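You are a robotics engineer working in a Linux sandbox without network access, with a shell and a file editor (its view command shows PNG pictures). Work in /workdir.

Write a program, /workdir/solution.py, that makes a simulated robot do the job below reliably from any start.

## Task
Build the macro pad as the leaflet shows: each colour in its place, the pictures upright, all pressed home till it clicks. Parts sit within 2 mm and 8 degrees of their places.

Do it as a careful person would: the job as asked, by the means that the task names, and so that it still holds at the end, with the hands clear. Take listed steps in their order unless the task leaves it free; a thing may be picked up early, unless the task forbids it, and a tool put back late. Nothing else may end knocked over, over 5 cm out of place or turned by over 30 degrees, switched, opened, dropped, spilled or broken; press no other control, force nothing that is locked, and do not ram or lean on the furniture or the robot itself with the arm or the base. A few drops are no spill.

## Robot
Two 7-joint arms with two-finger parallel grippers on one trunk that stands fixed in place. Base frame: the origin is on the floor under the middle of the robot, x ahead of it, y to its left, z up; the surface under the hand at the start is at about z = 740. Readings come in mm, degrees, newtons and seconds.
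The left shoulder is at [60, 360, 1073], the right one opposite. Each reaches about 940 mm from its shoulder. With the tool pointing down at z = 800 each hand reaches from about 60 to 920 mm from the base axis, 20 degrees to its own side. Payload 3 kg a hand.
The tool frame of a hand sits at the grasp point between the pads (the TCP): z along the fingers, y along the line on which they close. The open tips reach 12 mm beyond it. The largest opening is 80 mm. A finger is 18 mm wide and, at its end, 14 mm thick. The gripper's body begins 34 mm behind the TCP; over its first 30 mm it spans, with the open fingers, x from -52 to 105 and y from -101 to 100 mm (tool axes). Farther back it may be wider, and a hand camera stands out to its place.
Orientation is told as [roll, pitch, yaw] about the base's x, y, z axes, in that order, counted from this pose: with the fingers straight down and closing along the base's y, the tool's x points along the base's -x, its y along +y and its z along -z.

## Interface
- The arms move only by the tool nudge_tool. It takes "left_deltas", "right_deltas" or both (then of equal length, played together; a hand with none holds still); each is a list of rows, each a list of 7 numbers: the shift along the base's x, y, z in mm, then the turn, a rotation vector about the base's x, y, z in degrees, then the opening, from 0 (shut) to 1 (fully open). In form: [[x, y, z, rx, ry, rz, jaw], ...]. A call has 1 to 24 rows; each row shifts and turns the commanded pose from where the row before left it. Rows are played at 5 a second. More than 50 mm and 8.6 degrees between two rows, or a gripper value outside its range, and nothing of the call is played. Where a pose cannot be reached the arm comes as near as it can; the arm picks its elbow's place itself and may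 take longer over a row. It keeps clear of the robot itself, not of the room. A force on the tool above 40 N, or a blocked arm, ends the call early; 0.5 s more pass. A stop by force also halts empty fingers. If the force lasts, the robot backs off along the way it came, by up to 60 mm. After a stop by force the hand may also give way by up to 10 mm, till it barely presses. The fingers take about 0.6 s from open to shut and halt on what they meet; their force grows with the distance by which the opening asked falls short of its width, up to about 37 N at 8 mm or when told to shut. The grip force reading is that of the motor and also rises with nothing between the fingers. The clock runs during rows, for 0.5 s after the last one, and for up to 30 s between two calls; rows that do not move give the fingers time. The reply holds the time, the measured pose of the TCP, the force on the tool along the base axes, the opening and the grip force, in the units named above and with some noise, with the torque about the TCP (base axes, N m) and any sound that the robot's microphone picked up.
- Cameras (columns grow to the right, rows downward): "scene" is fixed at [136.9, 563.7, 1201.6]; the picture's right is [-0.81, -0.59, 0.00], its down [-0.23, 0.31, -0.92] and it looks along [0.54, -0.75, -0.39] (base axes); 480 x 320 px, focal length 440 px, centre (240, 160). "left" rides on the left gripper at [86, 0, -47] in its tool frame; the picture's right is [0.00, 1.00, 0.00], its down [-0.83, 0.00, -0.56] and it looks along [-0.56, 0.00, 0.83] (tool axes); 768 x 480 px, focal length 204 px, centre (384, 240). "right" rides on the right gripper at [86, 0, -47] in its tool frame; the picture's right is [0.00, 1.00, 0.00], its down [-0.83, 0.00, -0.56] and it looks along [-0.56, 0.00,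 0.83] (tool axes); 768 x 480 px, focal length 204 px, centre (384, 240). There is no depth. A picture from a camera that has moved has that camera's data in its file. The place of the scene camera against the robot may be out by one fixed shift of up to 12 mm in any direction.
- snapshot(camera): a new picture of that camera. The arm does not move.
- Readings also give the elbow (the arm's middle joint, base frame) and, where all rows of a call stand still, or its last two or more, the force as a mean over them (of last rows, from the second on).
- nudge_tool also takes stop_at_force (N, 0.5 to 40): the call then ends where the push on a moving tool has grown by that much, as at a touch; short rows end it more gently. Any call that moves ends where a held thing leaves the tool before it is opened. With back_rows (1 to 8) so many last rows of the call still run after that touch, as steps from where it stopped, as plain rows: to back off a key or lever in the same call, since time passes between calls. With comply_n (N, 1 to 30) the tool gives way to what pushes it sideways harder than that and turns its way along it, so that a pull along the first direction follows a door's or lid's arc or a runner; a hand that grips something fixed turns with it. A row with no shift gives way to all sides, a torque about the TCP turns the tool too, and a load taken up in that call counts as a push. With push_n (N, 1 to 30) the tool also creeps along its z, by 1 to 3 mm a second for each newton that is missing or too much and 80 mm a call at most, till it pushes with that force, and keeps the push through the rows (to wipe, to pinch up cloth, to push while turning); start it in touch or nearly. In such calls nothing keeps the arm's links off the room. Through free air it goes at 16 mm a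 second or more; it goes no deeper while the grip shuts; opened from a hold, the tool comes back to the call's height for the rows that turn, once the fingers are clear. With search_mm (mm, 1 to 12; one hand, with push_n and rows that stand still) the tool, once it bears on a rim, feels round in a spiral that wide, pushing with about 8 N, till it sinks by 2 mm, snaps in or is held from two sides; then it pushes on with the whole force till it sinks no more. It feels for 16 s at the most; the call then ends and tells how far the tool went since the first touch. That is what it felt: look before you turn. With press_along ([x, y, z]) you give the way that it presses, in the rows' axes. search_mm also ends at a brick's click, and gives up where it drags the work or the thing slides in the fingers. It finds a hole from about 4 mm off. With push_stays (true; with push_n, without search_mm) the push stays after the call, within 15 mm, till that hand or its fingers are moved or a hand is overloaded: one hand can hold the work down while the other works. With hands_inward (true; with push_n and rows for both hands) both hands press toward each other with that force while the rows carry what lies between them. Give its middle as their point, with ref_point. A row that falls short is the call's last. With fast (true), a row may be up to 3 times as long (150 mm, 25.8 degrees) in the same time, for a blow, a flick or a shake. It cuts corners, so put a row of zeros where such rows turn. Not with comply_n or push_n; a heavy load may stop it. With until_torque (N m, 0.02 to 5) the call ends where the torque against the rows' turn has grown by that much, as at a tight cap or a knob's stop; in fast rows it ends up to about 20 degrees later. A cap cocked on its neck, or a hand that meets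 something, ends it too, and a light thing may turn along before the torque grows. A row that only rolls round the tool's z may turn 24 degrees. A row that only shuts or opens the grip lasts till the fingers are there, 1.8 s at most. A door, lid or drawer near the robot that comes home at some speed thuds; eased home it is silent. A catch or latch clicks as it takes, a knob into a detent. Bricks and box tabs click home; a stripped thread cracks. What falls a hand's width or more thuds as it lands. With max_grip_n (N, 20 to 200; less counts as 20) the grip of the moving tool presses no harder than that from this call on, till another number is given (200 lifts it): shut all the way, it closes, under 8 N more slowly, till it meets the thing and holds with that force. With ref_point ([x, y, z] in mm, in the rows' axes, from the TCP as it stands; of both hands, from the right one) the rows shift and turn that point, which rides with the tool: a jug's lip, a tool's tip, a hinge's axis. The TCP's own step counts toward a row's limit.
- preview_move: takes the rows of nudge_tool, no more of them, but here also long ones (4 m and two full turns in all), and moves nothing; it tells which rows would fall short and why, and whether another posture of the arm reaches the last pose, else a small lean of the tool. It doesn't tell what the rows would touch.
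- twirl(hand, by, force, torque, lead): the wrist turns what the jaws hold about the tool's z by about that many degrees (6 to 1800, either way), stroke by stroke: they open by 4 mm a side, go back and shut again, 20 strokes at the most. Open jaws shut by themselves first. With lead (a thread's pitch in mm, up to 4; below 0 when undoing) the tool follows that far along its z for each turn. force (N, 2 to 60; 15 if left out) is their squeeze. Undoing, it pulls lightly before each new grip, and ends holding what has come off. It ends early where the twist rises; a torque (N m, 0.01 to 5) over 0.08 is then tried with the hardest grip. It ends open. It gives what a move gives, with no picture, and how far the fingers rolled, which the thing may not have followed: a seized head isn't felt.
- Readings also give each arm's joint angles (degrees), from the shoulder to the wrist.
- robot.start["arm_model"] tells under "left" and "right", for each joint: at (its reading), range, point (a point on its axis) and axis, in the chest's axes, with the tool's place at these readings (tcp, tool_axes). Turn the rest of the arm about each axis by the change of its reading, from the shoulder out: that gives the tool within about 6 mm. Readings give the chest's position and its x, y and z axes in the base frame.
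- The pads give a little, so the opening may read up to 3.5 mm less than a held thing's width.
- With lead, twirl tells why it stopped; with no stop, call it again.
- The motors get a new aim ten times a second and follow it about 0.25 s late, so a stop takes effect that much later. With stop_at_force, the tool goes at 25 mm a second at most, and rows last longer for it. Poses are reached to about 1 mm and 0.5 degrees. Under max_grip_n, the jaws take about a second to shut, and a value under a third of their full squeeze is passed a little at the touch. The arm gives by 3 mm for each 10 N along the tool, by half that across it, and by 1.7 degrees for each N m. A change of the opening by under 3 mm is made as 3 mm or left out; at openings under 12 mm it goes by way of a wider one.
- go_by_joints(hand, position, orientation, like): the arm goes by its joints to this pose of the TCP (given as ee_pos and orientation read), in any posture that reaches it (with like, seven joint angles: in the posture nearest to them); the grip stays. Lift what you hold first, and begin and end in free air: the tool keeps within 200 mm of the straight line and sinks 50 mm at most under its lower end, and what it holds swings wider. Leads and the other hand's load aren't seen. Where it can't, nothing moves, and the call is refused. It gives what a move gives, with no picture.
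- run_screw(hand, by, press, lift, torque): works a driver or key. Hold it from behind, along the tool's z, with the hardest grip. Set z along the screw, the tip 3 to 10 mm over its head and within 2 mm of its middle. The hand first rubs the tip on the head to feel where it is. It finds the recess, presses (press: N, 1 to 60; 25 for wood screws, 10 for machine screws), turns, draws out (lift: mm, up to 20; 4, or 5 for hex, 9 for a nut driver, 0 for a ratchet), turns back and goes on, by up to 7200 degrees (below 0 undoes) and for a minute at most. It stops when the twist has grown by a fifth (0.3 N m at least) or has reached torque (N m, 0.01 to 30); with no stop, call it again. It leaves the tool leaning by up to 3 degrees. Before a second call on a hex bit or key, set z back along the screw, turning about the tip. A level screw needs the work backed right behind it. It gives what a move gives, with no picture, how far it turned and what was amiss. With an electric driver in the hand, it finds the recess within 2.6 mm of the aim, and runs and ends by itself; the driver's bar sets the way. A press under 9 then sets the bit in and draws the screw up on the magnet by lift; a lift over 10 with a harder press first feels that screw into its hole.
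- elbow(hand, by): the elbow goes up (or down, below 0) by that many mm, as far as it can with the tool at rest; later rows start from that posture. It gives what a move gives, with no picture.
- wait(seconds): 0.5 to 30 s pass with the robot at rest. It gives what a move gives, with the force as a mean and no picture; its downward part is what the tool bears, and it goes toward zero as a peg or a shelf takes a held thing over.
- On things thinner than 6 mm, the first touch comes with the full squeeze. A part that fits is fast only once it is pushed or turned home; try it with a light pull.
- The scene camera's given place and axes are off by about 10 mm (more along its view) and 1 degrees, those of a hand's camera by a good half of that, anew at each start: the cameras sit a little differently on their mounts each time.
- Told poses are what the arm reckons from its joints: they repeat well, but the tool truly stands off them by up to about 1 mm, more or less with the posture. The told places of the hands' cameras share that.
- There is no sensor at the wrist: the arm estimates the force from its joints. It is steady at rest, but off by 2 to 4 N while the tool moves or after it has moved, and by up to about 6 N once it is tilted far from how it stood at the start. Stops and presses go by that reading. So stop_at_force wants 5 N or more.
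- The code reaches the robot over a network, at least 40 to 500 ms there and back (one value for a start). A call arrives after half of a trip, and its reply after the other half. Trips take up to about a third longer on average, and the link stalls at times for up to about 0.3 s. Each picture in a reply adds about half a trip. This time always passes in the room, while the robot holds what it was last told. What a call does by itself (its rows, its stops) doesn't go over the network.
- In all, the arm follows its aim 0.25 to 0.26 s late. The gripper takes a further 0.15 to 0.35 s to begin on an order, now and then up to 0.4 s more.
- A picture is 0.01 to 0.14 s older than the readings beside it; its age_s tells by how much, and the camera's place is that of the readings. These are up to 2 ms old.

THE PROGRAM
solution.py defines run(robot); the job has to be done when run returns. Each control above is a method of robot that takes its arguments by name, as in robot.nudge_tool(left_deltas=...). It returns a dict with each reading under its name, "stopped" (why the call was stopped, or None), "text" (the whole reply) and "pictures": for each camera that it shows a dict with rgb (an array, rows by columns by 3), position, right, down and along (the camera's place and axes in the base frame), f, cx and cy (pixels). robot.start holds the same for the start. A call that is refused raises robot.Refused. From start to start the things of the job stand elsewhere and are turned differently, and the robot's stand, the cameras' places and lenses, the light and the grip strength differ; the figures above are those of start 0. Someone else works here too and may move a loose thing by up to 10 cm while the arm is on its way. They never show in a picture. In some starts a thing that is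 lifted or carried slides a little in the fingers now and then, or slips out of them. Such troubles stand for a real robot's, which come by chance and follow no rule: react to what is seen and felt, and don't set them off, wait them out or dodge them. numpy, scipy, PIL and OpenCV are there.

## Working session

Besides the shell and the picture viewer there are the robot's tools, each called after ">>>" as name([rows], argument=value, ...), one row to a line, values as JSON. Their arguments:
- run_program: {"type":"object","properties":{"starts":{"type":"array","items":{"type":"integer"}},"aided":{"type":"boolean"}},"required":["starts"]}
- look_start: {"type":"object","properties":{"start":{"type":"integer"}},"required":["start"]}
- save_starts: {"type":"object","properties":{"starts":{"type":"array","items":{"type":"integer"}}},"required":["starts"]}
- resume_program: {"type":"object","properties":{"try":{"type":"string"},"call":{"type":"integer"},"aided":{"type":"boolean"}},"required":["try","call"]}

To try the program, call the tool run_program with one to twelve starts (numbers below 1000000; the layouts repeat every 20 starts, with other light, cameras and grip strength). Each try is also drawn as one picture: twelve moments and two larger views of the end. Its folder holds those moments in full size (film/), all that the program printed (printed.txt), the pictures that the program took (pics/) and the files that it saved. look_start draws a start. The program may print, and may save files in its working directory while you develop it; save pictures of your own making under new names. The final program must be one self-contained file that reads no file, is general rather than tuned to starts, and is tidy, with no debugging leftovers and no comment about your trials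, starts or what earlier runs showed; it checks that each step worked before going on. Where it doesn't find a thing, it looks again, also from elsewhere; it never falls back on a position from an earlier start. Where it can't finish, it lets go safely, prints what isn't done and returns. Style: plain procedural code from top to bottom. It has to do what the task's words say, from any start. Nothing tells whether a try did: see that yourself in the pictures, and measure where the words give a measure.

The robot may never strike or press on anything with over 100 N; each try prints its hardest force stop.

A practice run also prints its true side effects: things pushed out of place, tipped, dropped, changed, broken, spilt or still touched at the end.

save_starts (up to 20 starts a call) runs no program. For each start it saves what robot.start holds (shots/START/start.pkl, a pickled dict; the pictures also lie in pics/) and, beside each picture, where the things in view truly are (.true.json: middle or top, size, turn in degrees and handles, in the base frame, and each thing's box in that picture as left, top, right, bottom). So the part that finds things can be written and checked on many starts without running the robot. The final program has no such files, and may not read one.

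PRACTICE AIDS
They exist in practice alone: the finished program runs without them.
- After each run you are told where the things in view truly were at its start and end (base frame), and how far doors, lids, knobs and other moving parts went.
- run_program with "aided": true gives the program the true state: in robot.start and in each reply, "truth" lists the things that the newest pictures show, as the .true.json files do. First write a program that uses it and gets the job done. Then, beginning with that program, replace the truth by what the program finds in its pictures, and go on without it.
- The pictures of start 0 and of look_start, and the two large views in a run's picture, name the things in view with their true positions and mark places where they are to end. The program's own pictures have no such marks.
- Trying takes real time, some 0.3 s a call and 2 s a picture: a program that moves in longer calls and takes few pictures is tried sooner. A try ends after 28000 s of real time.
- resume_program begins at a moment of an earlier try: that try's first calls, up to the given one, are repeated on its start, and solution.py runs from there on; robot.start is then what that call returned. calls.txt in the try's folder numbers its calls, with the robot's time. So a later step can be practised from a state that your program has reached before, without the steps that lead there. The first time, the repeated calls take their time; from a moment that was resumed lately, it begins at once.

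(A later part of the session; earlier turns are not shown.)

```bash
cd /workdir && cat build.sh && wc -l src/*.py && cat src/a_head.py src/b_models.py
```

```text
cat /workdir/src/[a-z]_*.py > /workdir/sol.py
  127 src/a_head.py
  158 src/b_models.py
  294 src/c_fit.py
  165 src/d_hand.py
  217 src/e_look.py
  142 src/f_plan.py
  194 src/g_work.py
 1297 total
"""Builds the macro pad: board, plate, switches, keycaps and knob, each pressed home.

The hand cameras are first calibrated on the ring printed on the pad's base. Things are then located
by fitting small solid models to pairs of pictures. Each part goes through one loop: look at it, then
press it home if it sits on its place, carry it there if it can be taken squarely, or else turn it
over on a free patch of the table.

Lengths are in mm, angles in degrees and forces in N. Poses are 4 x 4 matrices in the robot's base frame.
"""
from functools import lru_cache
from itertools import product
from types import SimpleNamespace

import cv2
import numpy as np
from numpy.linalg import inv, lstsq, norm
from scipy.ndimage import gaussian_filter, maximum_filter
from scipy.optimize import least_squares, linear_sum_assignment
from scipy.spatial.transform import Rotation

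# The leaflet's plan in the pad's frame (x toward the knob, y to the top of the pictures): place, switch,
# keycap and picture. This order leaves the most room for the fingers between the keys.
PLAN = [((-46, 15), 'red', 'orange', 'play'), ((-46, -15), 'green', 'red', 'microphone'),
        ((14, 15), 'blue', 'white', 'bell'), ((14, -15), 'purple', 'black', 'flash'),
        ((-16, 15), 'yellow', 'teal', 'camera'), ((-16, -15), 'white', 'pink', 'heart')]
KNOB_AT = (46, 0)
POSTS = [(-64, 21), (-64, -21), (65, 12), (65, -12)]
TABLE = 740

# Colours as multiples of the grey of the mat that the kit lies on.
PALETTE = {
    'red': (1.03, .4, .36), 'yellow': (1.26, 1.01, .34), 'blue': (.37, .52, .87), 'green': (.45, .8, .49),
    'white': (1.25, 1.2, 1.14), 'purple': (.69, .47, .86), 'orange': (1.25, .67, .29), 'teal': (.32, .75, .73),
    'pink': (1.12, .68, .8), 'black': (.33, .33, .33), 'steel': (1.55, 1.52, 1.54), 'brass': (1.4, 1.07, .42),
    'slate': (.5, .49, .57), 'laminate': (.37, .67, .47), 'grey': (1, 1, 1), 'dim': (.55, .55, .55),
    'wood': (1.34, 1.13, .86), 'paper': (1.2, 1.15, 1.1),
}
SYMBOLS = {
    'play': [(-2.9, 4.4), (-2.9, -4.4), (4.4, 0)],
    'camera': [(-5.1, 2.3), (-5.1, -2.3), (-4.5, -2.9), (1.3, -2.9), (1.9, -2.3), (1.9, -.5), (5.3, -3),
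               (5.3, 3), (1.9, .5), (1.9, 2.3), (1.3, 2.9), (-4.5, 2.9)],
    'bell': [(0, 4.6), (-1.8, 3.8), (-2.6, 1.6), (-4.5, -2.6), (-.6, -2.6), (-1.1, -3.7), (0, -4.7),
             (1.1, -3.7), (.6, -2.6), (4.5, -2.6), (2.6, 1.6), (1.8, 3.8)],
    'microphone': [(0, 5.1), (-1.4, 4.5), (-2, 3.1), (-2, .1), (-.7, -1.6), (-.7, -3.9), (-3.1, -3.9),
                   (-3.1, -5.4), (3.1, -5.4), (3.1, -3.9), (.7, -3.9), (.7, -1.6), (2, .1), (2, 3.1), (1.4, 4.5)],
    'heart': [(0, 2.9), (-1.2, 4), (-3, 4.1), (-4.6, 2.7), (-4.5, .6), (0, -4.7), (4.5, .6), (4.6, 2.7),
              (3, 4.1), (1.2, 4)],
    'flash': [(1.9, 5.68), (-4.03, -.9), (-.66, -.87), (-1.9, -5.68), (4.03, 1.17), (.66, 1.13)],
}

# Per kind of part. rests: tilts at which it lies still. spins: turns about its axis at which it can be
# gripped. same: turns that leave it unchanged. width, waist: size and height of the gripped faces.
# depths: how far the finger tips may pass the waist. top: height of the face that is pressed.
# proud: how far it stands above its place before it clicks.
KINDS = {
    'board': SimpleNamespace(rests=(0,), spins=(0, 180), same=(0,), width=58, waist=-.8,
                             depths=(3.6, 2.5, 1.5), top=0, proud=.5),
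    'plate': SimpleNamespace(rests=(0,), spins=(0, 180), same=(0,), width=58, waist=-2,
                             depths=(3.3, 2.3, 1), top=0, proud=1.3),
    'switch': SimpleNamespace(rests=(0, 31, 74, 98, 124, 140), spins=range(0, 360, 90), same=range(0, 360, 90),
                              width=15, waist=1.5, depths=(4, 2.3, 1, 0), top=9, proud=1.3),
    'cap': SimpleNamespace(rests=(0, 92, 112, 180), spins=range(0, 360, 90), same=(0,), width=18, waist=-2.5,
                           depths=(4, 2.5, 1, 0, -1.5, -3), top=5.5, proud=1.2),
    'knob': SimpleNamespace(rests=(0, 85, 180), spins=range(0, 360, 30), same=range(0, 360, 30), width=22,
                            waist=2, depths=(4, 2.5, 1, 0), top=8.5, proud=1.2),
}
FLAT = ('mat', 'base', 'board', 'plate')
LEVELS = TABLE + np.array([0, 8, 15, 23, 31, 38])

SIDE = {'left': 1, 'right': -1}
DOWN = np.diag([-1., 1, -1, 1])
TIP = 12
CRUISE = TABLE + 92
rng = np.random.default_rng(0)


# ---------------------------------------------------------------- geometry

def shift(x=0, y=0, z=0):
    pose = np.eye(4)
    pose[:3, 3] = x, y, z
    return pose


def turn(roll=0, pitch=0, yaw=0):
    pose = np.eye(4)
    pose[:3, :3] = Rotation.from_euler('xyz', [roll, pitch, yaw], degrees=True).as_matrix()
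    return pose


def nudged(poses, steps):
    """The poses, each shifted by steps[:3] and turned about its origin by the rotation vector steps[3:]."""
    out = np.broadcast_to(poses, steps.shape[:-1] + (4, 4)).copy()
    turns = Rotation.from_rotvec(steps[..., 3:].reshape(-1, 3), degrees=True).as_matrix()
    out[..., :3, :3] = turns.reshape(steps.shape[:-1] + (3, 3)) @ out[..., :3, :3]
    out[..., :3, 3] += steps[..., :3]
    return out


def apply(pose, points):
    return np.asarray(points, float) @ pose[:3, :3].T + pose[:3, 3]


def unit(vectors):
    return vectors / np.maximum(norm(vectors, axis=-1, keepdims=True), 1e-9)


def lattice(*axes):
    return np.array(list(product(*axes)), float)


def tilt_of(poses):
    return np.degrees(np.arccos(np.clip(poses[..., 2, 2], -1, 1)))


def heading_of(pose):
    return np.degrees(np.arctan2(-pose[0, 1], pose[1, 1]))


def distance(a, b):
    return norm(a[:3, 3] - b[:3, 3])


def angle(a, b):
    return np.degrees(np.arccos(np.clip(((a[:3, :3] * b[:3, :3]).sum() - 1) / 2, -1, 1)))


# ---------------------------------------------------------------- models of the things

def polygon(radius, sides=4, at=(0, 0), stretch=(0, 0)):
    a = (np.arange(sides) + .5) * 2 * np.pi / sides
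    ring = np.c_[np.cos(a), np.sin(a)]
    return ring * radius / np.cos(np.pi / sides) + np.sign(ring) * stretch + at


def solid(profile, sides=4, at=(0, 0), stretch=(0, 0)):
    """A stack of polygons; the profile lists (radius, height, colour of the band that follows)."""
    return SimpleNamespace(profile=profile, sides=sides, at=at, stretch=stretch)


def slab(length, width, low, high, colour, at=(0, 0), sides=4):
    r = min(length, width) / 2
    return solid([(0, low, colour), (r, low, colour), (r, high, colour), (0, high, None)],
                 sides, at, (length / 2 - r, width / 2 - r))


def drawing(kind, symbol=None):
    """Solids and printed outlines of a thing. Flat things have their origin on top, parts in the middle."""
    keys = [key[0] for key in PLAN]
    post_holes = [(polygon(2.7, 12, at), 0, 'dim') for at in POSTS]
    if kind == 'mat':
        strips = [slab(122, 22, 0, 7, 'dim', (178, y)) for y in (22, 68)]
        rails = [slab(8, 40, 0, 13, 'dim', at) for at in product((-225, -165), (-52, 46))]
        return [slab(570, 220, -8, 0, 'grey')] + strips + rails, []
    if kind == 'base':
        body = solid([(0, -12, 'slate'), (35, -12, 'slate'), (35, -1.2, 'slate'), (33.8, 0, 'slate'), (0, 0, None)],
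                     stretch=(41, 0))
        posts = [slab(d, d, 0, z, 'brass', at, 6) for at in POSTS for d, z in ((8.6, 4), (4.4, 12))]
        return [body] + posts, [(polygon(13.2, 24, KNOB_AT), 0, 'orange'), (polygon(9.9, 24, KNOB_AT), 0, 'slate')]
    if kind == 'board':
        encoder = [slab(12, 12, 0, 6.5, 'steel', KNOB_AT), slab(6, 6, 6.5, 24.4, 'steel', KNOB_AT, 10)]
        prints = [(polygon(r, 4, at), 0, ink) for at in keys for r, ink in ((7.3, 'white'), (6.7, 'laminate'))]
        return [slab(140, 58, -1.6, 0, 'laminate')] + encoder, prints + post_holes
    if kind == 'plate':
        holes = [(polygon(7.05, 4, at), 0, 'dim') for at in keys + [KNOB_AT]]
        return [slab(140, 58, -1.5, 0, 'brass')], holes + post_holes
    if kind == 'switch':
        housing = solid([(0, -6, 'black'), (6, -6, 'black'), (6.95, -3.6, 'black'), (6.95, -1.1, 'body'),
                         (7.7, -1.1, 'body'), (7.25, 3.2, 'body'), (5.7, 5.5, 'body'), (3.3, 5.5, 'black'),
                         (0, 5.5, None)])
        pin = solid([(0, -9, 'black'), (1, -9, 'black'), (1.9, -8, 'black'), (1.9, -6, None)], 10)
        return [housing, pin, slab(4, 1.2, 5.5, 9, 'body'), slab(1.2, 4, 5.5, 9, 'body')], []
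    if kind == 'cap':
        shell = solid([(0, 0, 'body'), (2.3, 0, 'body'), (2.3, -3.5, 'body'), (8, -3.5, 'body'), (8, -5.5, 'body'),
                       (8.9, -5.5, 'body'), (8.8, .9, 'body'), (7, 5.5, 'body'), (0, 5.5, None)])
        return [shell], [(SYMBOLS[symbol], 5.5, 'black' if symbol in ('heart', 'bell') else 'white')]
    return [solid([(0, 0, 'black'), (3.2, 0, 'black'), (3.2, -8.5, 'body'), (10.7, -8.5, 'knurl'),
                   (10.7, 4.6, 'body'), (11, 4.6, 'body'), (10.6, 8.5, 'body'), (0, 8.5, None)], 24)], []


def rings_of(body):
    return [np.c_[polygon(r, body.sides, body.at, body.stretch), np.full(body.sides, z)] for r, z, _ in body.profile]


def inside(solids, points):
    hit = np.zeros(points.shape[:-1], bool)
    for body in solids:
        outline = np.array([band[:2] for band in body.profile], float)
        outline = np.vstack([(0, outline[0, 1]), outline, (0, outline[-1, 1])])
        low = outline[:, 1].min() - .2
        section = np.zeros((int(np.ptp(outline[:, 1]) * 10) + 6, int(outline[:, 0].max() * 10) + 4), np.uint8)
        cv2.fillPoly(section, [np.round((outline - (0, low)) * 10).astype(np.int32)], 1)
        x, y = (np.abs(points[..., i] - body.at[i]) - body.stretch[i] for i in (0, 1))
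        radius = np.maximum(x, y) if body.sides == 4 else np.hypot(x, y)
        hit |= section[np.clip((points[..., 2] - low) * 10 + .5, 0, section.shape[0] - 1).astype(int),
                       np.clip(radius * 10 + .5, 0, section.shape[1] - 1).astype(int)] > 0
    return hit


def faces_and_edges(solids, prints):
    faces, edges = [], []
    for body in solids:
        rings, below = rings_of(body), None
        for a, b, (_, _, colour) in zip(rings, rings[1:], body.profile):
            a2, b2 = np.roll(a, -1, 0), np.roll(b, -1, 0)
            normal = unit(np.cross(b2 - a, b - a2))
            for k in range(body.sides):
                faces.append((a[k], a2[k], b[k], b2[k], normal[k], colour))
                edges.append((a[k], b[k], normal[k], normal[k - 1], .3 * (colour == 'knurl')))
                if below:
                    edges.append((a[k], a2[k], normal[k], below[0][k], colour != below[1]))
            below = normal, colour
    up = np.array([0, 0, 1.])
    for outline, z, _ in prints:
        ring = np.c_[outline, np.full(len(outline), z)]
        edges += [(a, b, up, up, 1) for a, b in zip(ring, np.roll(ring, -1, 0))]
    return faces, [edge for edge in edges if edge[4] or edge[2] @ edge[3] < .999]


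def direction_bin(d):
    rise = np.arctan2(d[..., 2], np.hypot(d[..., 0], d[..., 1])) / np.pi + .5
    heading = np.arctan2(d[..., 1], d[..., 0]) / (2 * np.pi) + .5
    return np.minimum(rise * 18, 17).astype(int) * 24 + np.minimum(heading * 24, 23).astype(int)


@lru_cache(None)
def model(kind, symbol=None):
    """Points spread over a thing's faces and edges, with how much each shows from every direction."""
    solids, prints = drawing(kind, symbol)
    faces, edges = faces_and_edges(solids, prints)
    rise, heading = (lattice(np.arange(-85, 90, 10), np.arange(-172.5, 180, 15)) * np.pi / 180).T
    sights = np.c_[np.cos(rise) * np.cos(heading), np.cos(rise) * np.sin(heading), np.sin(rise)]
    areas = np.array([norm(np.cross(f[3] - f[0], f[2] - f[1])) / 2 for f in faces])
    lengths = np.array([norm(e[1] - e[0]) for e in edges])
    samples = []
    for i in range(1600):
        sizes = lengths if i % 2 else areas
        ends = np.cumsum(sizes)
        at = (i // 2 * .6180339887) % 1 * ends[-1]
        k = np.searchsorted(ends, at, 'right')
        u = (ends[k] - at) / sizes[k]
        if i % 2:
            a, b, n1, n2, marked = edges[k]
            facing = (sights @ n1 > 0) * 1 + (sights @ n2 > 0)
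            strength = np.choose(facing, [0, 1, max(marked, .5 * (n1 @ n2 < .95))])
            weight = 2.5 * ends[-1] * strength * norm(np.cross(sights, unit(b - a)), axis=1)
            samples.append((a + u * (b - a), unit(n1 + n2), unit(b - a), None, weight))
            continue
        a, a2, b, b2, normal, colour = faces[k]
        w1, w2 = norm(a2 - a), norm(b2 - b)
        v = u if abs(w1 - w2) < 1e-6 else (np.sqrt(w1 ** 2 + u * (w2 ** 2 - w1 ** 2)) - w1) / (w2 - w1)
        across = (i // 2 * .7548776662) % 1
        point = (1 - v) * (a + across * (a2 - a)) + v * (b + across * (b2 - b))
        for outline, z, ink in prints:
            if abs(point[2] - z) < .01 and cv2.pointPolygonTest(np.float32(outline), tuple(point[:2]), False) > 0:
                colour = ink
        weight = ends[-1] * np.maximum(sights @ normal, 0) * (kind not in FLAT)
        samples.append((point, normal, np.zeros(3), colour, weight))
    points, normals, tangents, colours, weights = zip(*samples)
    points, weights = np.float32(points), np.float32(weights).T.copy()
    for reach in (0, .4, .8, 1.5, 2.5, 4, 6, 8, 11):
        weights[inside(solids, np.float32(points + .15 * np.array(normals) + reach * sights[:, None]))] = 0
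    names = sorted(set(colours) - {None})
    corners = [np.vstack(rings_of(body)) for body in solids]
    return SimpleNamespace(points=points, tangents=np.float32(tangents), weights=weights, colours=names,
                           layers=np.array([8 + names.index(c) if c else -1 for c in colours]),
                           corners=np.unique(np.vstack(corners).round(3), axis=0),
                           boxes=[(shift(*(c.max(0) + c.min(0)) / 2), np.ptp(c, axis=0) / 2) for c in corners])


def new_thing(name, kind, colour=None, symbol=None, place=(0, 0, 0)):
    return SimpleNamespace(name=name, kind=kind, colour=colour, symbol=symbol, shape=model(kind, symbol),
                           place=shift(*place), pose=None, home=False, legible=symbol != 'flash')


def list_parts():
    """The parts in the leaflet's order, each with its place in the pad's frame."""
    parts = [new_thing('circuit board', 'board', place=(0, 0, 5.6)),
             new_thing('switch plate', 'plate', place=(0, 0, 10.8))]
    parts += [new_thing(f'{colour} switch', 'switch', colour, place=(*at, 12)) for at, colour, _, _ in PLAN]
    parts += [new_thing(f'{colour} {symbol} keycap', 'cap', colour, symbol, (*at, 22.5))
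              for at, _, colour, symbol in PLAN]
    return parts + [new_thing('volume knob', 'knob', 'steel', place=(*KNOB_AT, 25.5))]
```

```bash
cd /workdir && cat src/c_fit.py src/d_hand.py
```

```text
# ---------------------------------------------------------------- fitting models to pictures

def project(view, points):
    q = (np.asarray(points) - view.pose[:3, 3]) @ view.pose[:3, :3]
    return q[..., :2] / np.maximum(q[..., 2:], 1) * view.focal + view.centre


def colour_bin(rgb):
    r, g, b = np.moveaxis(np.log(np.maximum(rgb, 0) + .06), -1, 0)
    cell = np.stack([(r - g) / .04 + 32, (b - g) / .04 + 40, (r + g + b) / .36 + 22])
    return np.ravel_multi_index(cell.astype(int), (70, 64, 30), mode='clip')


def colour_density(bins):
    counts = np.bincount(bins.ravel(), minlength=70 * 64 * 30).reshape(70, 64, 30)
    return gaussian_filter(np.float32(counts / bins.size), .8, truncate=3).ravel()


@lru_cache(None)
def paint_density(colour):
    """How a paint can look, given changes of saturation, of light and the warm shade near the table."""
    n, paint = 60000, np.log(PALETTE[colour])
    logs = paint + (paint - paint.mean()) * rng.normal(0, .2, (n, 1)) + rng.normal(0, .25, (n, 1))
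    logs -= rng.exponential(1, (n, 1)) * (.19, .22, .27)
    return colour_density(colour_bin(np.exp(logs) + rng.normal(0, .01, (n, 3))))


def window(view, centre, radius):
    """The part of a view that shows a ball around centre, with its edges in eight directions."""
    uv = project(view, centre + radius * unit(lattice(*[(-1, 0, 1)] * 3)))
    size = np.array(view.image.shape[1::-1])
    u0, v0 = np.clip(uv.min(0), 0, size - 8).astype(int)
    u1, v1 = np.clip(uv.max(0), (u0 + 8, v0 + 8), size).astype(int)
    rgb = view.image[v0:v1, u0:u1]
    logs = cv2.GaussianBlur(np.log(rgb + .15), (0, 0), .5)
    du, dv = cv2.Scharr(logs, -1, 1, 0) / 32, cv2.Scharr(logs, -1, 0, 1) / 32
    edges, noise = [], .015 ** 2
    for a in np.arange(8) * np.pi / 8:
        across = ((dv * np.cos(a) - du * np.sin(a)) ** 2).mean(2)
        along = ((du * np.cos(a) + dv * np.sin(a)) ** 2).mean(2)
        edges.append(np.log((across + noise) / (1.5 * along + noise)).clip(0) / 2 - .25)
    lens = np.array([[view.focal, 0, view.centre[0] - u0 + 1], [0, view.focal, view.centre[1] - v0 + 1], [0, 0, 1]])
    bins = colour_bin(rgb)
    return SimpleNamespace(eye=view.pose[:3, 3], matrix=lens @ inv(view.pose)[:3], edges=edges, bins=bins,
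                           usual=colour_density(bins)[bins] + 2e-5,
                           scale=view.focal / max((centre - view.pose[:3, 3]) @ view.pose[:3, 2], 40))


def evidence(win, colour):
    """Per pixel, the log odds that it shows this paint. Steel mirrors anything, so nothing counts against it."""
    odds = np.log(.85 * paint_density(colour)[win.bins] / win.usual + .15)
    return np.float32(odds.clip(0, 1) if colour == 'steel' else odds.clip(None, 1.5))


def layers_for(thing, wins, blur):
    """Each window with its edge and colour evidence, blurred by so many mm and stacked into one image."""
    colours = [thing.colour if c in ('body', 'knurl') else c for c in thing.shape.colours]
    stacks = []
    for win in wins:
        layers = [np.float32(a) for a in win.edges] + [evidence(win, c) for c in colours]
        if blur:
            size = 2 * int(blur * win.scale * .7 + .5) + 1
            layers[:8] = [cv2.dilate(a, np.ones((size, size))) for a in layers[:8]]
            layers = [cv2.GaussianBlur(a, (0, 0), blur * win.scale) for a in layers]
        stacks.append((win, np.vstack([np.pad(a, 1) for a in layers])))
    return stacks


def merits(shape, stacks, seeds, poses, count):
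    """How well the pictures support each of poses[i], all near seeds[i], judged by count model points."""
    points, total = shape.points[:count], 0
    homogeneous = np.float32(np.c_[points, np.ones(count)].T)
    for win, stack in stacks:
        eye = np.float32(np.einsum('sji,sj->si', seeds[:, :3, :3], win.eye - seeds[:, :3, 3]))
        weight = shape.weights[direction_bin(eye[:, None] - points), np.arange(count)]
        camera = np.float32(win.matrix @ seeds)
        q, t = camera @ homogeneous, camera[:, :, :3] @ shape.tangents[:count].T
        slant = np.arctan2(t[:, 1] * q[:, 2] - q[:, 1] * t[:, 2], t[:, 0] * q[:, 2] - q[:, 0] * t[:, 2])
        layer = np.where(shape.layers[:count] < 0, np.round(slant * (8 / np.pi)) % 8, shape.layers[:count])
        q = np.float32(win.matrix @ poses) @ homogeneous
        depth, height = np.maximum(q[:, :, 2], 1), win.bins.shape[0] + 2
        u = q[:, :, 0] / depth
        v = np.clip(q[:, :, 1] / depth, 0, height - 1) + np.float32(layer * height)[:, None]
        found = cv2.remap(stack, u.reshape(-1, count), v.reshape(-1, count), cv2.INTER_LINEAR).reshape(u.shape)
        total = total + (found @ weight[:, :, None])[..., 0]
    sunk = TABLE - 1 - poses[..., 2, 3] - (poses[..., 2, :3] @ shape.corners.T).min(-1)
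    return total * 2 / count / len(stacks) - 30 * sunk.clip(0)


def climb(shape, stacks, seeds, spread, rounds, tries, count=1600):
    """Improves all seeds at once by random search with a self-adapting spread; returns the best first."""
    cover = np.tile(np.diag(np.square(spread) + 1e-12), (len(seeds), 1, 1))
    share = np.log(tries // 4 + .5) - np.log(np.arange(1, tries // 4 + 1))
    share /= share.sum()
    for _ in range(rounds):
        steps = rng.normal(size=(len(seeds), tries // 2, 6)) @ np.linalg.cholesky(cover).transpose(0, 2, 1)
        steps = np.concatenate([steps, -steps], 1)
        order = np.argsort(-merits(shape, stacks, seeds, nudged(seeds[:, None], steps), count), 1)
        best = np.take_along_axis(steps, order[:, :tries // 4, None], 1)
        seeds = nudged(seeds, share @ best)
        cover = .4 * cover + .6 * np.einsum('k,ski,skj->sij', share, best, best)
    merit = merits(shape, stacks, seeds, seeds[:, None], count)[:, 0]
    order = np.argsort(-merit)
    return seeds[order], merit[order]


@lru_cache(None)
def attitudes(kind, resting):
    """Orientations to start from: those in which a part lies on a level surface, or all."""
    period = {'switch': 90, 'cap': 360, 'knob': 1}[kind]
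    if resting:
        return np.array([turn(yaw=heading) @ turn(pitch=tilt) @ turn(yaw=spin) for tilt in KINDS[kind].rests
                         for heading in range(0, 360 if tilt % 180 else period, 10)
                         for spin in range(0, period if tilt % 180 else 1, 90)])
    rings = [(tilt, round(20 * np.sin(np.radians(tilt)))) for tilt in range(18, 180, 18)]
    return np.array([turn(yaw=360 * k / n) @ turn(pitch=tilt) @ turn(yaw=spin)
                     for tilt, n in rings for k in range(n) for spin in range(0, period, 18)])


def leaders(poses, n):
    """The first n distinct poses of each band of tilt."""
    bands = {}
    for pose, band in zip(poses, np.digitize(tilt_of(poses), (15, 52, 86, 105, 132))):
        rivals = bands.setdefault(band, [])
        if len(rivals) < n and all(distance(pose, r) > 2 or angle(pose, r) > 14 for r in rivals):
            rivals.append(pose)
    return np.concatenate(list(bands.values()))


def blob_centres(wins, colour, near):
    """For each height over the table, where near that spot the colour shows most; and how strongly."""
    steps = np.arange(-16, 17)
    grid = lattice(TABLE + np.arange(60), near[0] + steps, near[1] + steps, [1])[:, (1, 2, 0, 3)].reshape(60, -1, 4)
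    total = 0
    for win in wins:
        blob = cv2.GaussianBlur(evidence(win, colour).clip(0), (0, 0), 5 * win.scale)
        q = grid @ win.matrix.T
        total = total + cv2.remap(blob, np.float32(q[..., :2] / q[..., 2:] - 1), None, cv2.INTER_LINEAR)
    return grid[np.arange(len(grid)), total.argmax(1), :3], total.max() / len(wins)


def fit_part(part, wins, near):
    """Pose and merit of a small part. A leaning pose must fit clearly better than the best resting one."""
    shape, found = part.shape, []
    centres, _ = blob_centres(wins, part.colour, near)
    coarse, medium, fine = (layers_for(part, wins, blur) for blur in (1, .4, 0))
    for resting in (True, False):
        seeds = attitudes(part.kind, resting)
        heights = np.add.outer(LEVELS - TABLE, -(seeds[:, 2, :3] @ shape.corners.T).min(1))
        seeds = np.tile(seeds, (len(LEVELS), 1, 1))
        seeds[:, :3, 3] = centres[np.int32(heights.ravel() + .5)]
        spread = np.array([1, 1, 1, 0, 0, 5] if resting else [1, 1, 1, 5, 5, 5])
        seeds, _ = climb(shape, coarse, seeds, spread, 0, 4, 160)
        seeds, _ = climb(shape, coarse, leaders(seeds, 24), spread * 1.5, 4, 16, 300)
        seeds, _ = climb(shape, medium, leaders(seeds, 5), spread * .8, 6, 24, 500)
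        seeds = leaders(seeds, 1)
        if part.kind == 'cap':
            seeds = np.concatenate([seeds @ turn(yaw=spin) for spin in (0, 90, 180, 270)])
        seeds, _ = climb(shape, fine, seeds, spread * .5, 5, 32, 800)
        seeds, merit = climb(shape, fine, seeds[:3], spread * .25, 10, 48)
        found.append((seeds[0], merit[0]))
    return found[int(found[1][1] > found[0][1] + 90)]


def fit_flat(thing, views, guesses):
    """Pose of a flat thing within some mm of one of the guesses, and the mean strength of its edges there."""
    radius = norm(thing.shape.corners, axis=1).max()
    wins = [window(view, guesses[0][:3, 3], 1.2 * radius) for view in views]
    spread = np.array([1, 1, 1, 0, 0, 75 / radius])
    seeds = np.concatenate([nudged(guess, rng.normal(size=(6, 6)) * spread * 1.5) for guess in guesses])
    for blur, keep in ((1.5, 12), (.6, 12), (0, 3)):
        stacks = layers_for(thing, wins, blur)
        seeds, merit = climb(thing.shape, stacks, seeds[:keep], spread * (blur + .25), 10, 24)
    evenly = [(win, np.ones_like(stack)) for win, stack in stacks]
    return seeds[0], merit[0] / max(merits(thing.shape, evenly, seeds[:1], seeds[:1, None], 1600)[0, 0], 1)


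def flash_vote(view, pose):
    """About 1 if the flash stands as in pose and -1 if on its head: its waist is a little off its middle."""
    x, y = np.meshgrid(np.arange(-56, 57) / 8, np.arange(-56, 57) / 8)
    outline = np.float32(SYMBOLS['flash'])
    depth = np.reshape([cv2.pointPolygonTest(outline, point, True) for point in zip(x.flat, y.flat)], x.shape)
    ink = gaussian_filter(np.clip(depth * 8 + .5, 0, 1), 2.4)
    even, odd = (ink + ink[::-1, ::-1]) / 2, (ink - ink[::-1, ::-1]) / 2
    dy, dx = np.gradient(even, 1 / 8)
    near = np.maximum(depth, depth[::-1, ::-1]) > -1.2
    plane = np.c_[x[near], y[near], np.ones(near.sum())]
    blurs = np.transpose([term[near] for term in (*np.gradient(dx), np.gradient(dy)[0], even * (1 - even))])
    terms = np.c_[even[near], odd[near], dx[near, None] * plane, dy[near, None] * plane, plane, blurs]
    grey, warp = view.image.mean(2), np.diag([1, 1, KINDS['cap'].top])
    for _ in range(8):
        uv = np.float32(project(view, apply(pose, plane @ warp.T)))
        fit, misfit = lstsq(terms, cv2.remap(grey, uv[None], None, cv2.INTER_CUBIC)[0], rcond=None)[:2]
        if fit[0] < .1:
            return 0
        warp[:2] -= fit[2:8].reshape(2, 3) / fit[0]
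    return np.clip(fit[1] / fit[0], -2, 2) if misfit[0] < len(terms) * (.1 * fit[0]) ** 2 else 0


# ---------------------------------------------------------------- views from above

def top_view(view, frame, half, step=1):
    """A view mapped onto the frame's x-y plane, with a weight that favours steep, unhidden sight."""
    x, y = np.meshgrid(*(np.arange(-h, h + step / 2, step) for h in half))
    points = apply(frame, np.dstack([x, y, 0 * x]))
    uv = np.float32(project(view, points))
    steep = unit(view.pose[:3, 3] - points)[..., 2] ** 8
    return (cv2.remap(view.image, uv, None, cv2.INTER_LINEAR, borderMode=cv2.BORDER_REPLICATE),
            np.float32(steep * (cv2.remap(view.free, uv, None, cv2.INTER_LINEAR) > .99)))


def mosaic(views, frame, half, step=1):
    layers = [top_view(view, frame, half, step) for view in views]
    total = sum(weight for _, weight in layers)
    image = sum(image * weight[..., None] for image, weight in layers) / (total[..., None] + 1e-12)
    image[total == 0] = np.median(image[total > 0], 0) if total.any() else 1
    return image


def sketch(kind, ground, step):
    """How a flat thing looks from above, with a margin of the ground it lies on."""
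    solids, prints = drawing(kind)
    half = np.ceil((np.abs(model(kind).corners[:, :2]).max(0) + 8) / step).astype(int)
    image = np.full((*(8 * half[::-1] + 4), 3), PALETTE[ground], np.float32)
    shapes = [(np.vstack(rings_of(body))[:, :2], body.profile[0][2]) for body in solids]
    for outline, colour in shapes + [(outline, ink) for outline, _, ink in prints]:
        corners = np.int32(np.round((np.array(outline) / step + half) * 4 + 1.5))
        cv2.fillConvexPoly(image, cv2.convexHull(corners), PALETTE[colour])
    return cv2.resize(image, None, fx=.25, fy=.25, interpolation=cv2.INTER_AREA)


def match_from_above(views, template, frame, half, step, headings):
    """The pose within the frame's plane at which the template fits best, and the correlation there."""
    image = np.log(mosaic(views, frame, (half, half), step) + .15)
    template, middle = np.log(template + .15), (len(image) - 1) / 2
    mix = np.float32(3 * np.eye(3) - 2 / 3)
    image, template = (cv2.GaussianBlur(a @ mix, (0, 0), .8) for a in (image, template))
    best = None, -1
    for heading in headings:
        turned = cv2.warpAffine(image, cv2.getRotationMatrix2D((middle, middle), float(heading), 1), image.shape[:2],
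                                borderMode=cv2.BORDER_REPLICATE)
        _, fit, _, corner = cv2.minMaxLoc(cv2.matchTemplate(turned, template, cv2.TM_CCOEFF_NORMED))
        if fit > best[1]:
            at = (corner + (np.array(template.shape[1::-1]) - 1) / 2 - middle) * step
            best = frame @ turn(yaw=heading) @ shift(*at), fit
    return best


def spot_flat(views, kind, around, half):
    """Rough pose of a flat thing that lies any way round near a point, and the correlation there."""
    step, ground = (4, 'wood') if kind == 'mat' else (2, 'grey')
    template = sketch(kind, ground, step)
    pose, _ = match_from_above(views, template, shift(*around), half, step, range(0, 360, 6))
    return match_from_above(views, sketch(kind, ground, step / 2), pose, (max(template.shape) / 2 + 8) * step,
                            step / 2, np.arange(-4, 4.1, .5))


def find_flat(thing, views, around, half):
    pose, _ = spot_flat(views, thing.kind, around, half)
    return fit_flat(thing, views, [pose, pose @ turn(yaw=180)])


def find_leaflet(views, mat):
    """Frame on the leaflet's lower edge, y pointing away from the robot: where wood gives way to paper."""
    best, strongest = None, -np.inf
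    for heading in range(-110, -69):
        frame = shift(mat[0, 3] + 215, mat[1, 3], TABLE) @ turn(yaw=heading)
        image = np.log(mosaic(views, frame, (330, 84), 2) + .1)
        warmth = image[..., 0] - image[..., 2]
        wood = np.percentile(warmth, 75)
        paper = np.clip((wood - warmth) / .25, 0, 1) * (warmth > wood - .6)
        rise = cv2.blur(paper[6:] - paper[:-6], (151, 3), borderType=cv2.BORDER_CONSTANT)
        row, column = np.unravel_index(rise.argmax(), rise.shape)
        if rise.max() > strongest:
            best, strongest = frame @ shift(2 * column - 330, 2 * row - 78), rise.max()
    return best if strongest > .3 else shift(mat[0, 3] + 170, mat[1, 3], TABLE) @ turn(yaw=-90)


def find_spots(views, mat, half=(400, 240)):
    """Small patches that differ from their surroundings in all four directions, with their contrast."""
    frame = mat @ shift(z=5)
    total, weights = 0, 1e-4
    for view in views:
        image, weight = top_view(view, frame, half, 2)
        image = cv2.GaussianBlur(np.log(image + .15), (0, 0), .6)
        contrast = np.min([np.median([norm(image - np.roll(image, way * n, axis), axis=2) for n in (10, 14, 18)], 0)
                           for way in (1, -1) for axis in (0, 1)], 0)
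        total, weights = total + weight * contrast.clip(0, .6), weights + weight
    contrast = gaussian_filter(total / weights, 2.2)[10:-10, 10:-10]
    rows, columns = np.nonzero((contrast == maximum_filter(contrast, 13)) & (contrast > .06))
    points = np.c_[2 * columns + 20 - half[0], 2 * rows + 20 - half[1], 0 * rows]
    return apply(frame, points), contrast[rows, columns]


# ---------------------------------------------------------------- reach and room for the hands

def shoulder(hand):
    return np.array([60., 360 * SIDE[hand], 1073])


def mid_heading(hand, point):
    """The heading in the middle of the wrist's range at that point."""
    dx, dy = point[:2] - shoulder(hand)[:2]
    return np.degrees(np.arctan2(dy, dx)) - 45 * SIDE[hand]


def angles(hand, pose):
    roll, pitch, yaw = Rotation.from_matrix((pose @ DOWN)[:3, :3]).as_euler('xyz', degrees=True)
    middle = mid_heading(hand, pose[:3, 3])
    return np.array([roll, pitch, middle + (yaw - middle + 180) % 360 - 180])


def wrist(hand, pose):
    along = pose[:3, 2]
    forearm = unit((pose[:3, 3] - shoulder(hand)) * (1, 1, 0)) - (0, 0, .45)
    return pose[:3, 3] - 207 * along - 88 * unit(forearm - along * (forearm @ along))


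def strain(hand, pose):
    """The share of the arm's reach or of the wrist's turn that a pose takes, whichever is greater."""
    twist = (heading_of(pose) - mid_heading(hand, pose[:3, 3]) + 180) % 360 - 180
    return max(norm(wrist(hand, pose) - shoulder(hand)) / 700, abs(twist) / 148)


def within_reach(hand, pose):
    inward = unit((shoulder(hand) - pose[:3, 3]) * (1, 1, 0))
    while norm(wrist(hand, pose) - shoulder(hand)) > 695:
        pose = shift(*3 * inward) @ pose
    return pose


@lru_cache(None)
def finger_points(jaw):
    x, share, z = lattice(np.linspace(-9, 9, 5), np.linspace(0, 1, 4), (TIP, 8, 3, -3, -15, -35)).T
    finger = np.c_[x, jaw / 2 + share * np.interp(z, (-35, 8), (26, 13.7)), z]
    return finger, finger * (1, -1, 1)


def shell_points(lens):
    """Outline of the hand behind its fingers: body, side box, wrist and the camera, whose lens sits at lens."""
    body = lattice((-25, 0, 25), np.linspace(-105, 105, 15), (-32, -70))
    side_box = lattice((-55, -42, -29), (-20, 0, 20), (-43, -65, -88))
    camera = lattice((-15, 0, 14, 29), (-24, -8, 8, 24), (3, -18, -40))
    flange = [(r * np.cos(a), r * np.sin(a), z) for a in np.arange(12) * np.pi / 6 for r, z in ((98, -112), (98, -155))]
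    return np.vstack([body, side_box, camera + (86, 0, -47), camera + lens, flange])


def obstacles(job, but=None):
    """All that is known to stand around, as boxes: their inverse poses and half sizes."""
    boxes = [(shift(z=TABLE - 500), (3000, 3000, 500))]
    if job.leaflet is not None:
        boxes.append((job.leaflet @ turn(roll=60) @ shift(0, 150, -100), (230, 170, 103)))
    for thing in [job.mat, job.base] + job.parts:
        if thing.pose is not None and thing is not but:
            boxes += [(thing.pose @ at, half) for at, half in thing.shape.boxes]
    return inv([at for at, _ in boxes]), np.float32([half for _, half in boxes])


def clearance(job, hand, pose, jaw, room):
    """The least gap between the hand at this pose and the obstacles in room."""
    points = apply(pose, np.vstack([*finger_points(jaw), job.eyes[hand].shell]))
    points = np.vstack([points, wrist(hand, pose) - (0, 0, 68)])
    frames, halves = room
    local = np.float32(frames[:, :3]) @ np.float32(np.c_[points, np.ones(len(points))].T)
    return (np.abs(local) - halves[:, :, None]).max(1).min()


def usable(job, hand, pose, jaw, room, gap):
    missed = any(who == hand and distance(pose, at) < 40 and angle(pose, at) < 8 for who, at in job.unreached)
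    return strain(hand, pose) <= 1 and not missed and clearance(job, hand, pose, jaw, room) >= gap


# ---------------------------------------------------------------- moving the working hand

def tool(job):
    return shift(*job.reply[job.hand + '_ee_pos']) @ turn(*job.reply[job.hand + '_orientation']) @ DOWN


def opening(job):
    return job.reply[job.hand + '_gripper_width']


def between(hand, start, goal, step):
    """Poses from start to goal, one for each row; the wrist turns the way that stays within its range."""
    a, b = angles(hand, start), angles(hand, goal)
    n = int(max(distance(start, goal) / step, np.abs(b - a).sum() / 8.3)) + 1
    return [shift(*at) @ turn(*turns) @ DOWN
            for at, turns in zip(np.linspace(start[:3, 3], goal[:3, 3], n + 1), np.linspace(a, b, n + 1))]


def route(hand, stops, step):
    return stops[:1] + [pose for a, b in zip(stops, stops[1:]) for pose in between(hand, a, b, step)[1:]]


def move(job, *goals, step=40, rest=1, **options):
    """Takes the tool through the goals and lets it rest for some rows. False if it was stopped."""
    poses, jaw = route(job.hand, [tool(job), *goals], step), job.jaws[job.hand] / 80
    rows = [[*(b - a)[:3, 3].tolist(), *Rotation.from_matrix((b @ inv(a))[:3, :3]).as_rotvec(True).tolist(), jaw]
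            for a, b in zip(poses, poses[1:])] + [[0, 0, 0, 0, 0, 0, jaw]] * rest
    for first in range(0, len(rows), 24):
        job.reply = job.robot.nudge_tool(**{job.hand + '_deltas': rows[first:first + 24]}, **options)
        job.clicked = job.clicked or 'snap' in job.reply['text']
        if job.reply['stopped']:
            return False
    return True


def set_jaw(job, width):
    job.jaws[job.hand] = width
    move(job, rest=2)


def settle(job, goal):
    """Works off what the tool still lacks of the goal. False, and remembered, if the arm cannot get there."""
    for _ in range(3):
        if distance(tool(job), goal) < .35 and angle(tool(job), goal) < .4:
            return True
        move(job, goal, step=5, rest=2)
    if distance(tool(job), goal) < 1.5 and angle(tool(job), goal) < 2:
        return True
    job.unreached.append((job.hand, goal))
    return False


def travel(job, goal, rest=1):
    """Goes to the goal straight if that way is free, else over the top and back from the leaflet."""
    start, room, jaw = tool(job), obstacles(job, job.load), job.jaws[job.hand]
    height = max(start[2, 3], goal[2, 3], CRUISE)
    ways = [[goal]] if job.load is None or min(start[2, 3], goal[2, 3]) > CRUISE - 12 else []
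    for back, up in ((0, 0), (0, 30), (50, 30), (100, 50), (160, 70)):
        ways.append([shift(-x, 0, height + up - end[2, 3]) @ end
                     for end, x in ((start, 0), (start, back), (goal, back), (goal, 0))] + [goal])
    enough = min(12, *(clearance(job, job.hand, end, jaw, room) - .5 for end in (start, goal)))
    best, widest = None, -np.inf
    for way in ways:
        gap = min(clearance(job, job.hand, pose, jaw, room) for pose in route(job.hand, [start] + way, 15))
        if gap > widest:
            best, widest = way, gap
        if gap >= enough:
            break
    return move(job, *best, rest=rest)


def rise(job, height=30):
    move(job, shift(z=4) @ tool(job), step=2, rest=0)
    move(job, shift(z=height - 4) @ tool(job), step=10)


def park(job):
    travel(job, shift(400, 450 * SIDE[job.hand], 1000) @ DOWN)


def use(job, hand):
    """Makes hand the working hand; the other one waits out of the way."""
    if hand != job.hand:
        park(job)
        job.hand = hand
```

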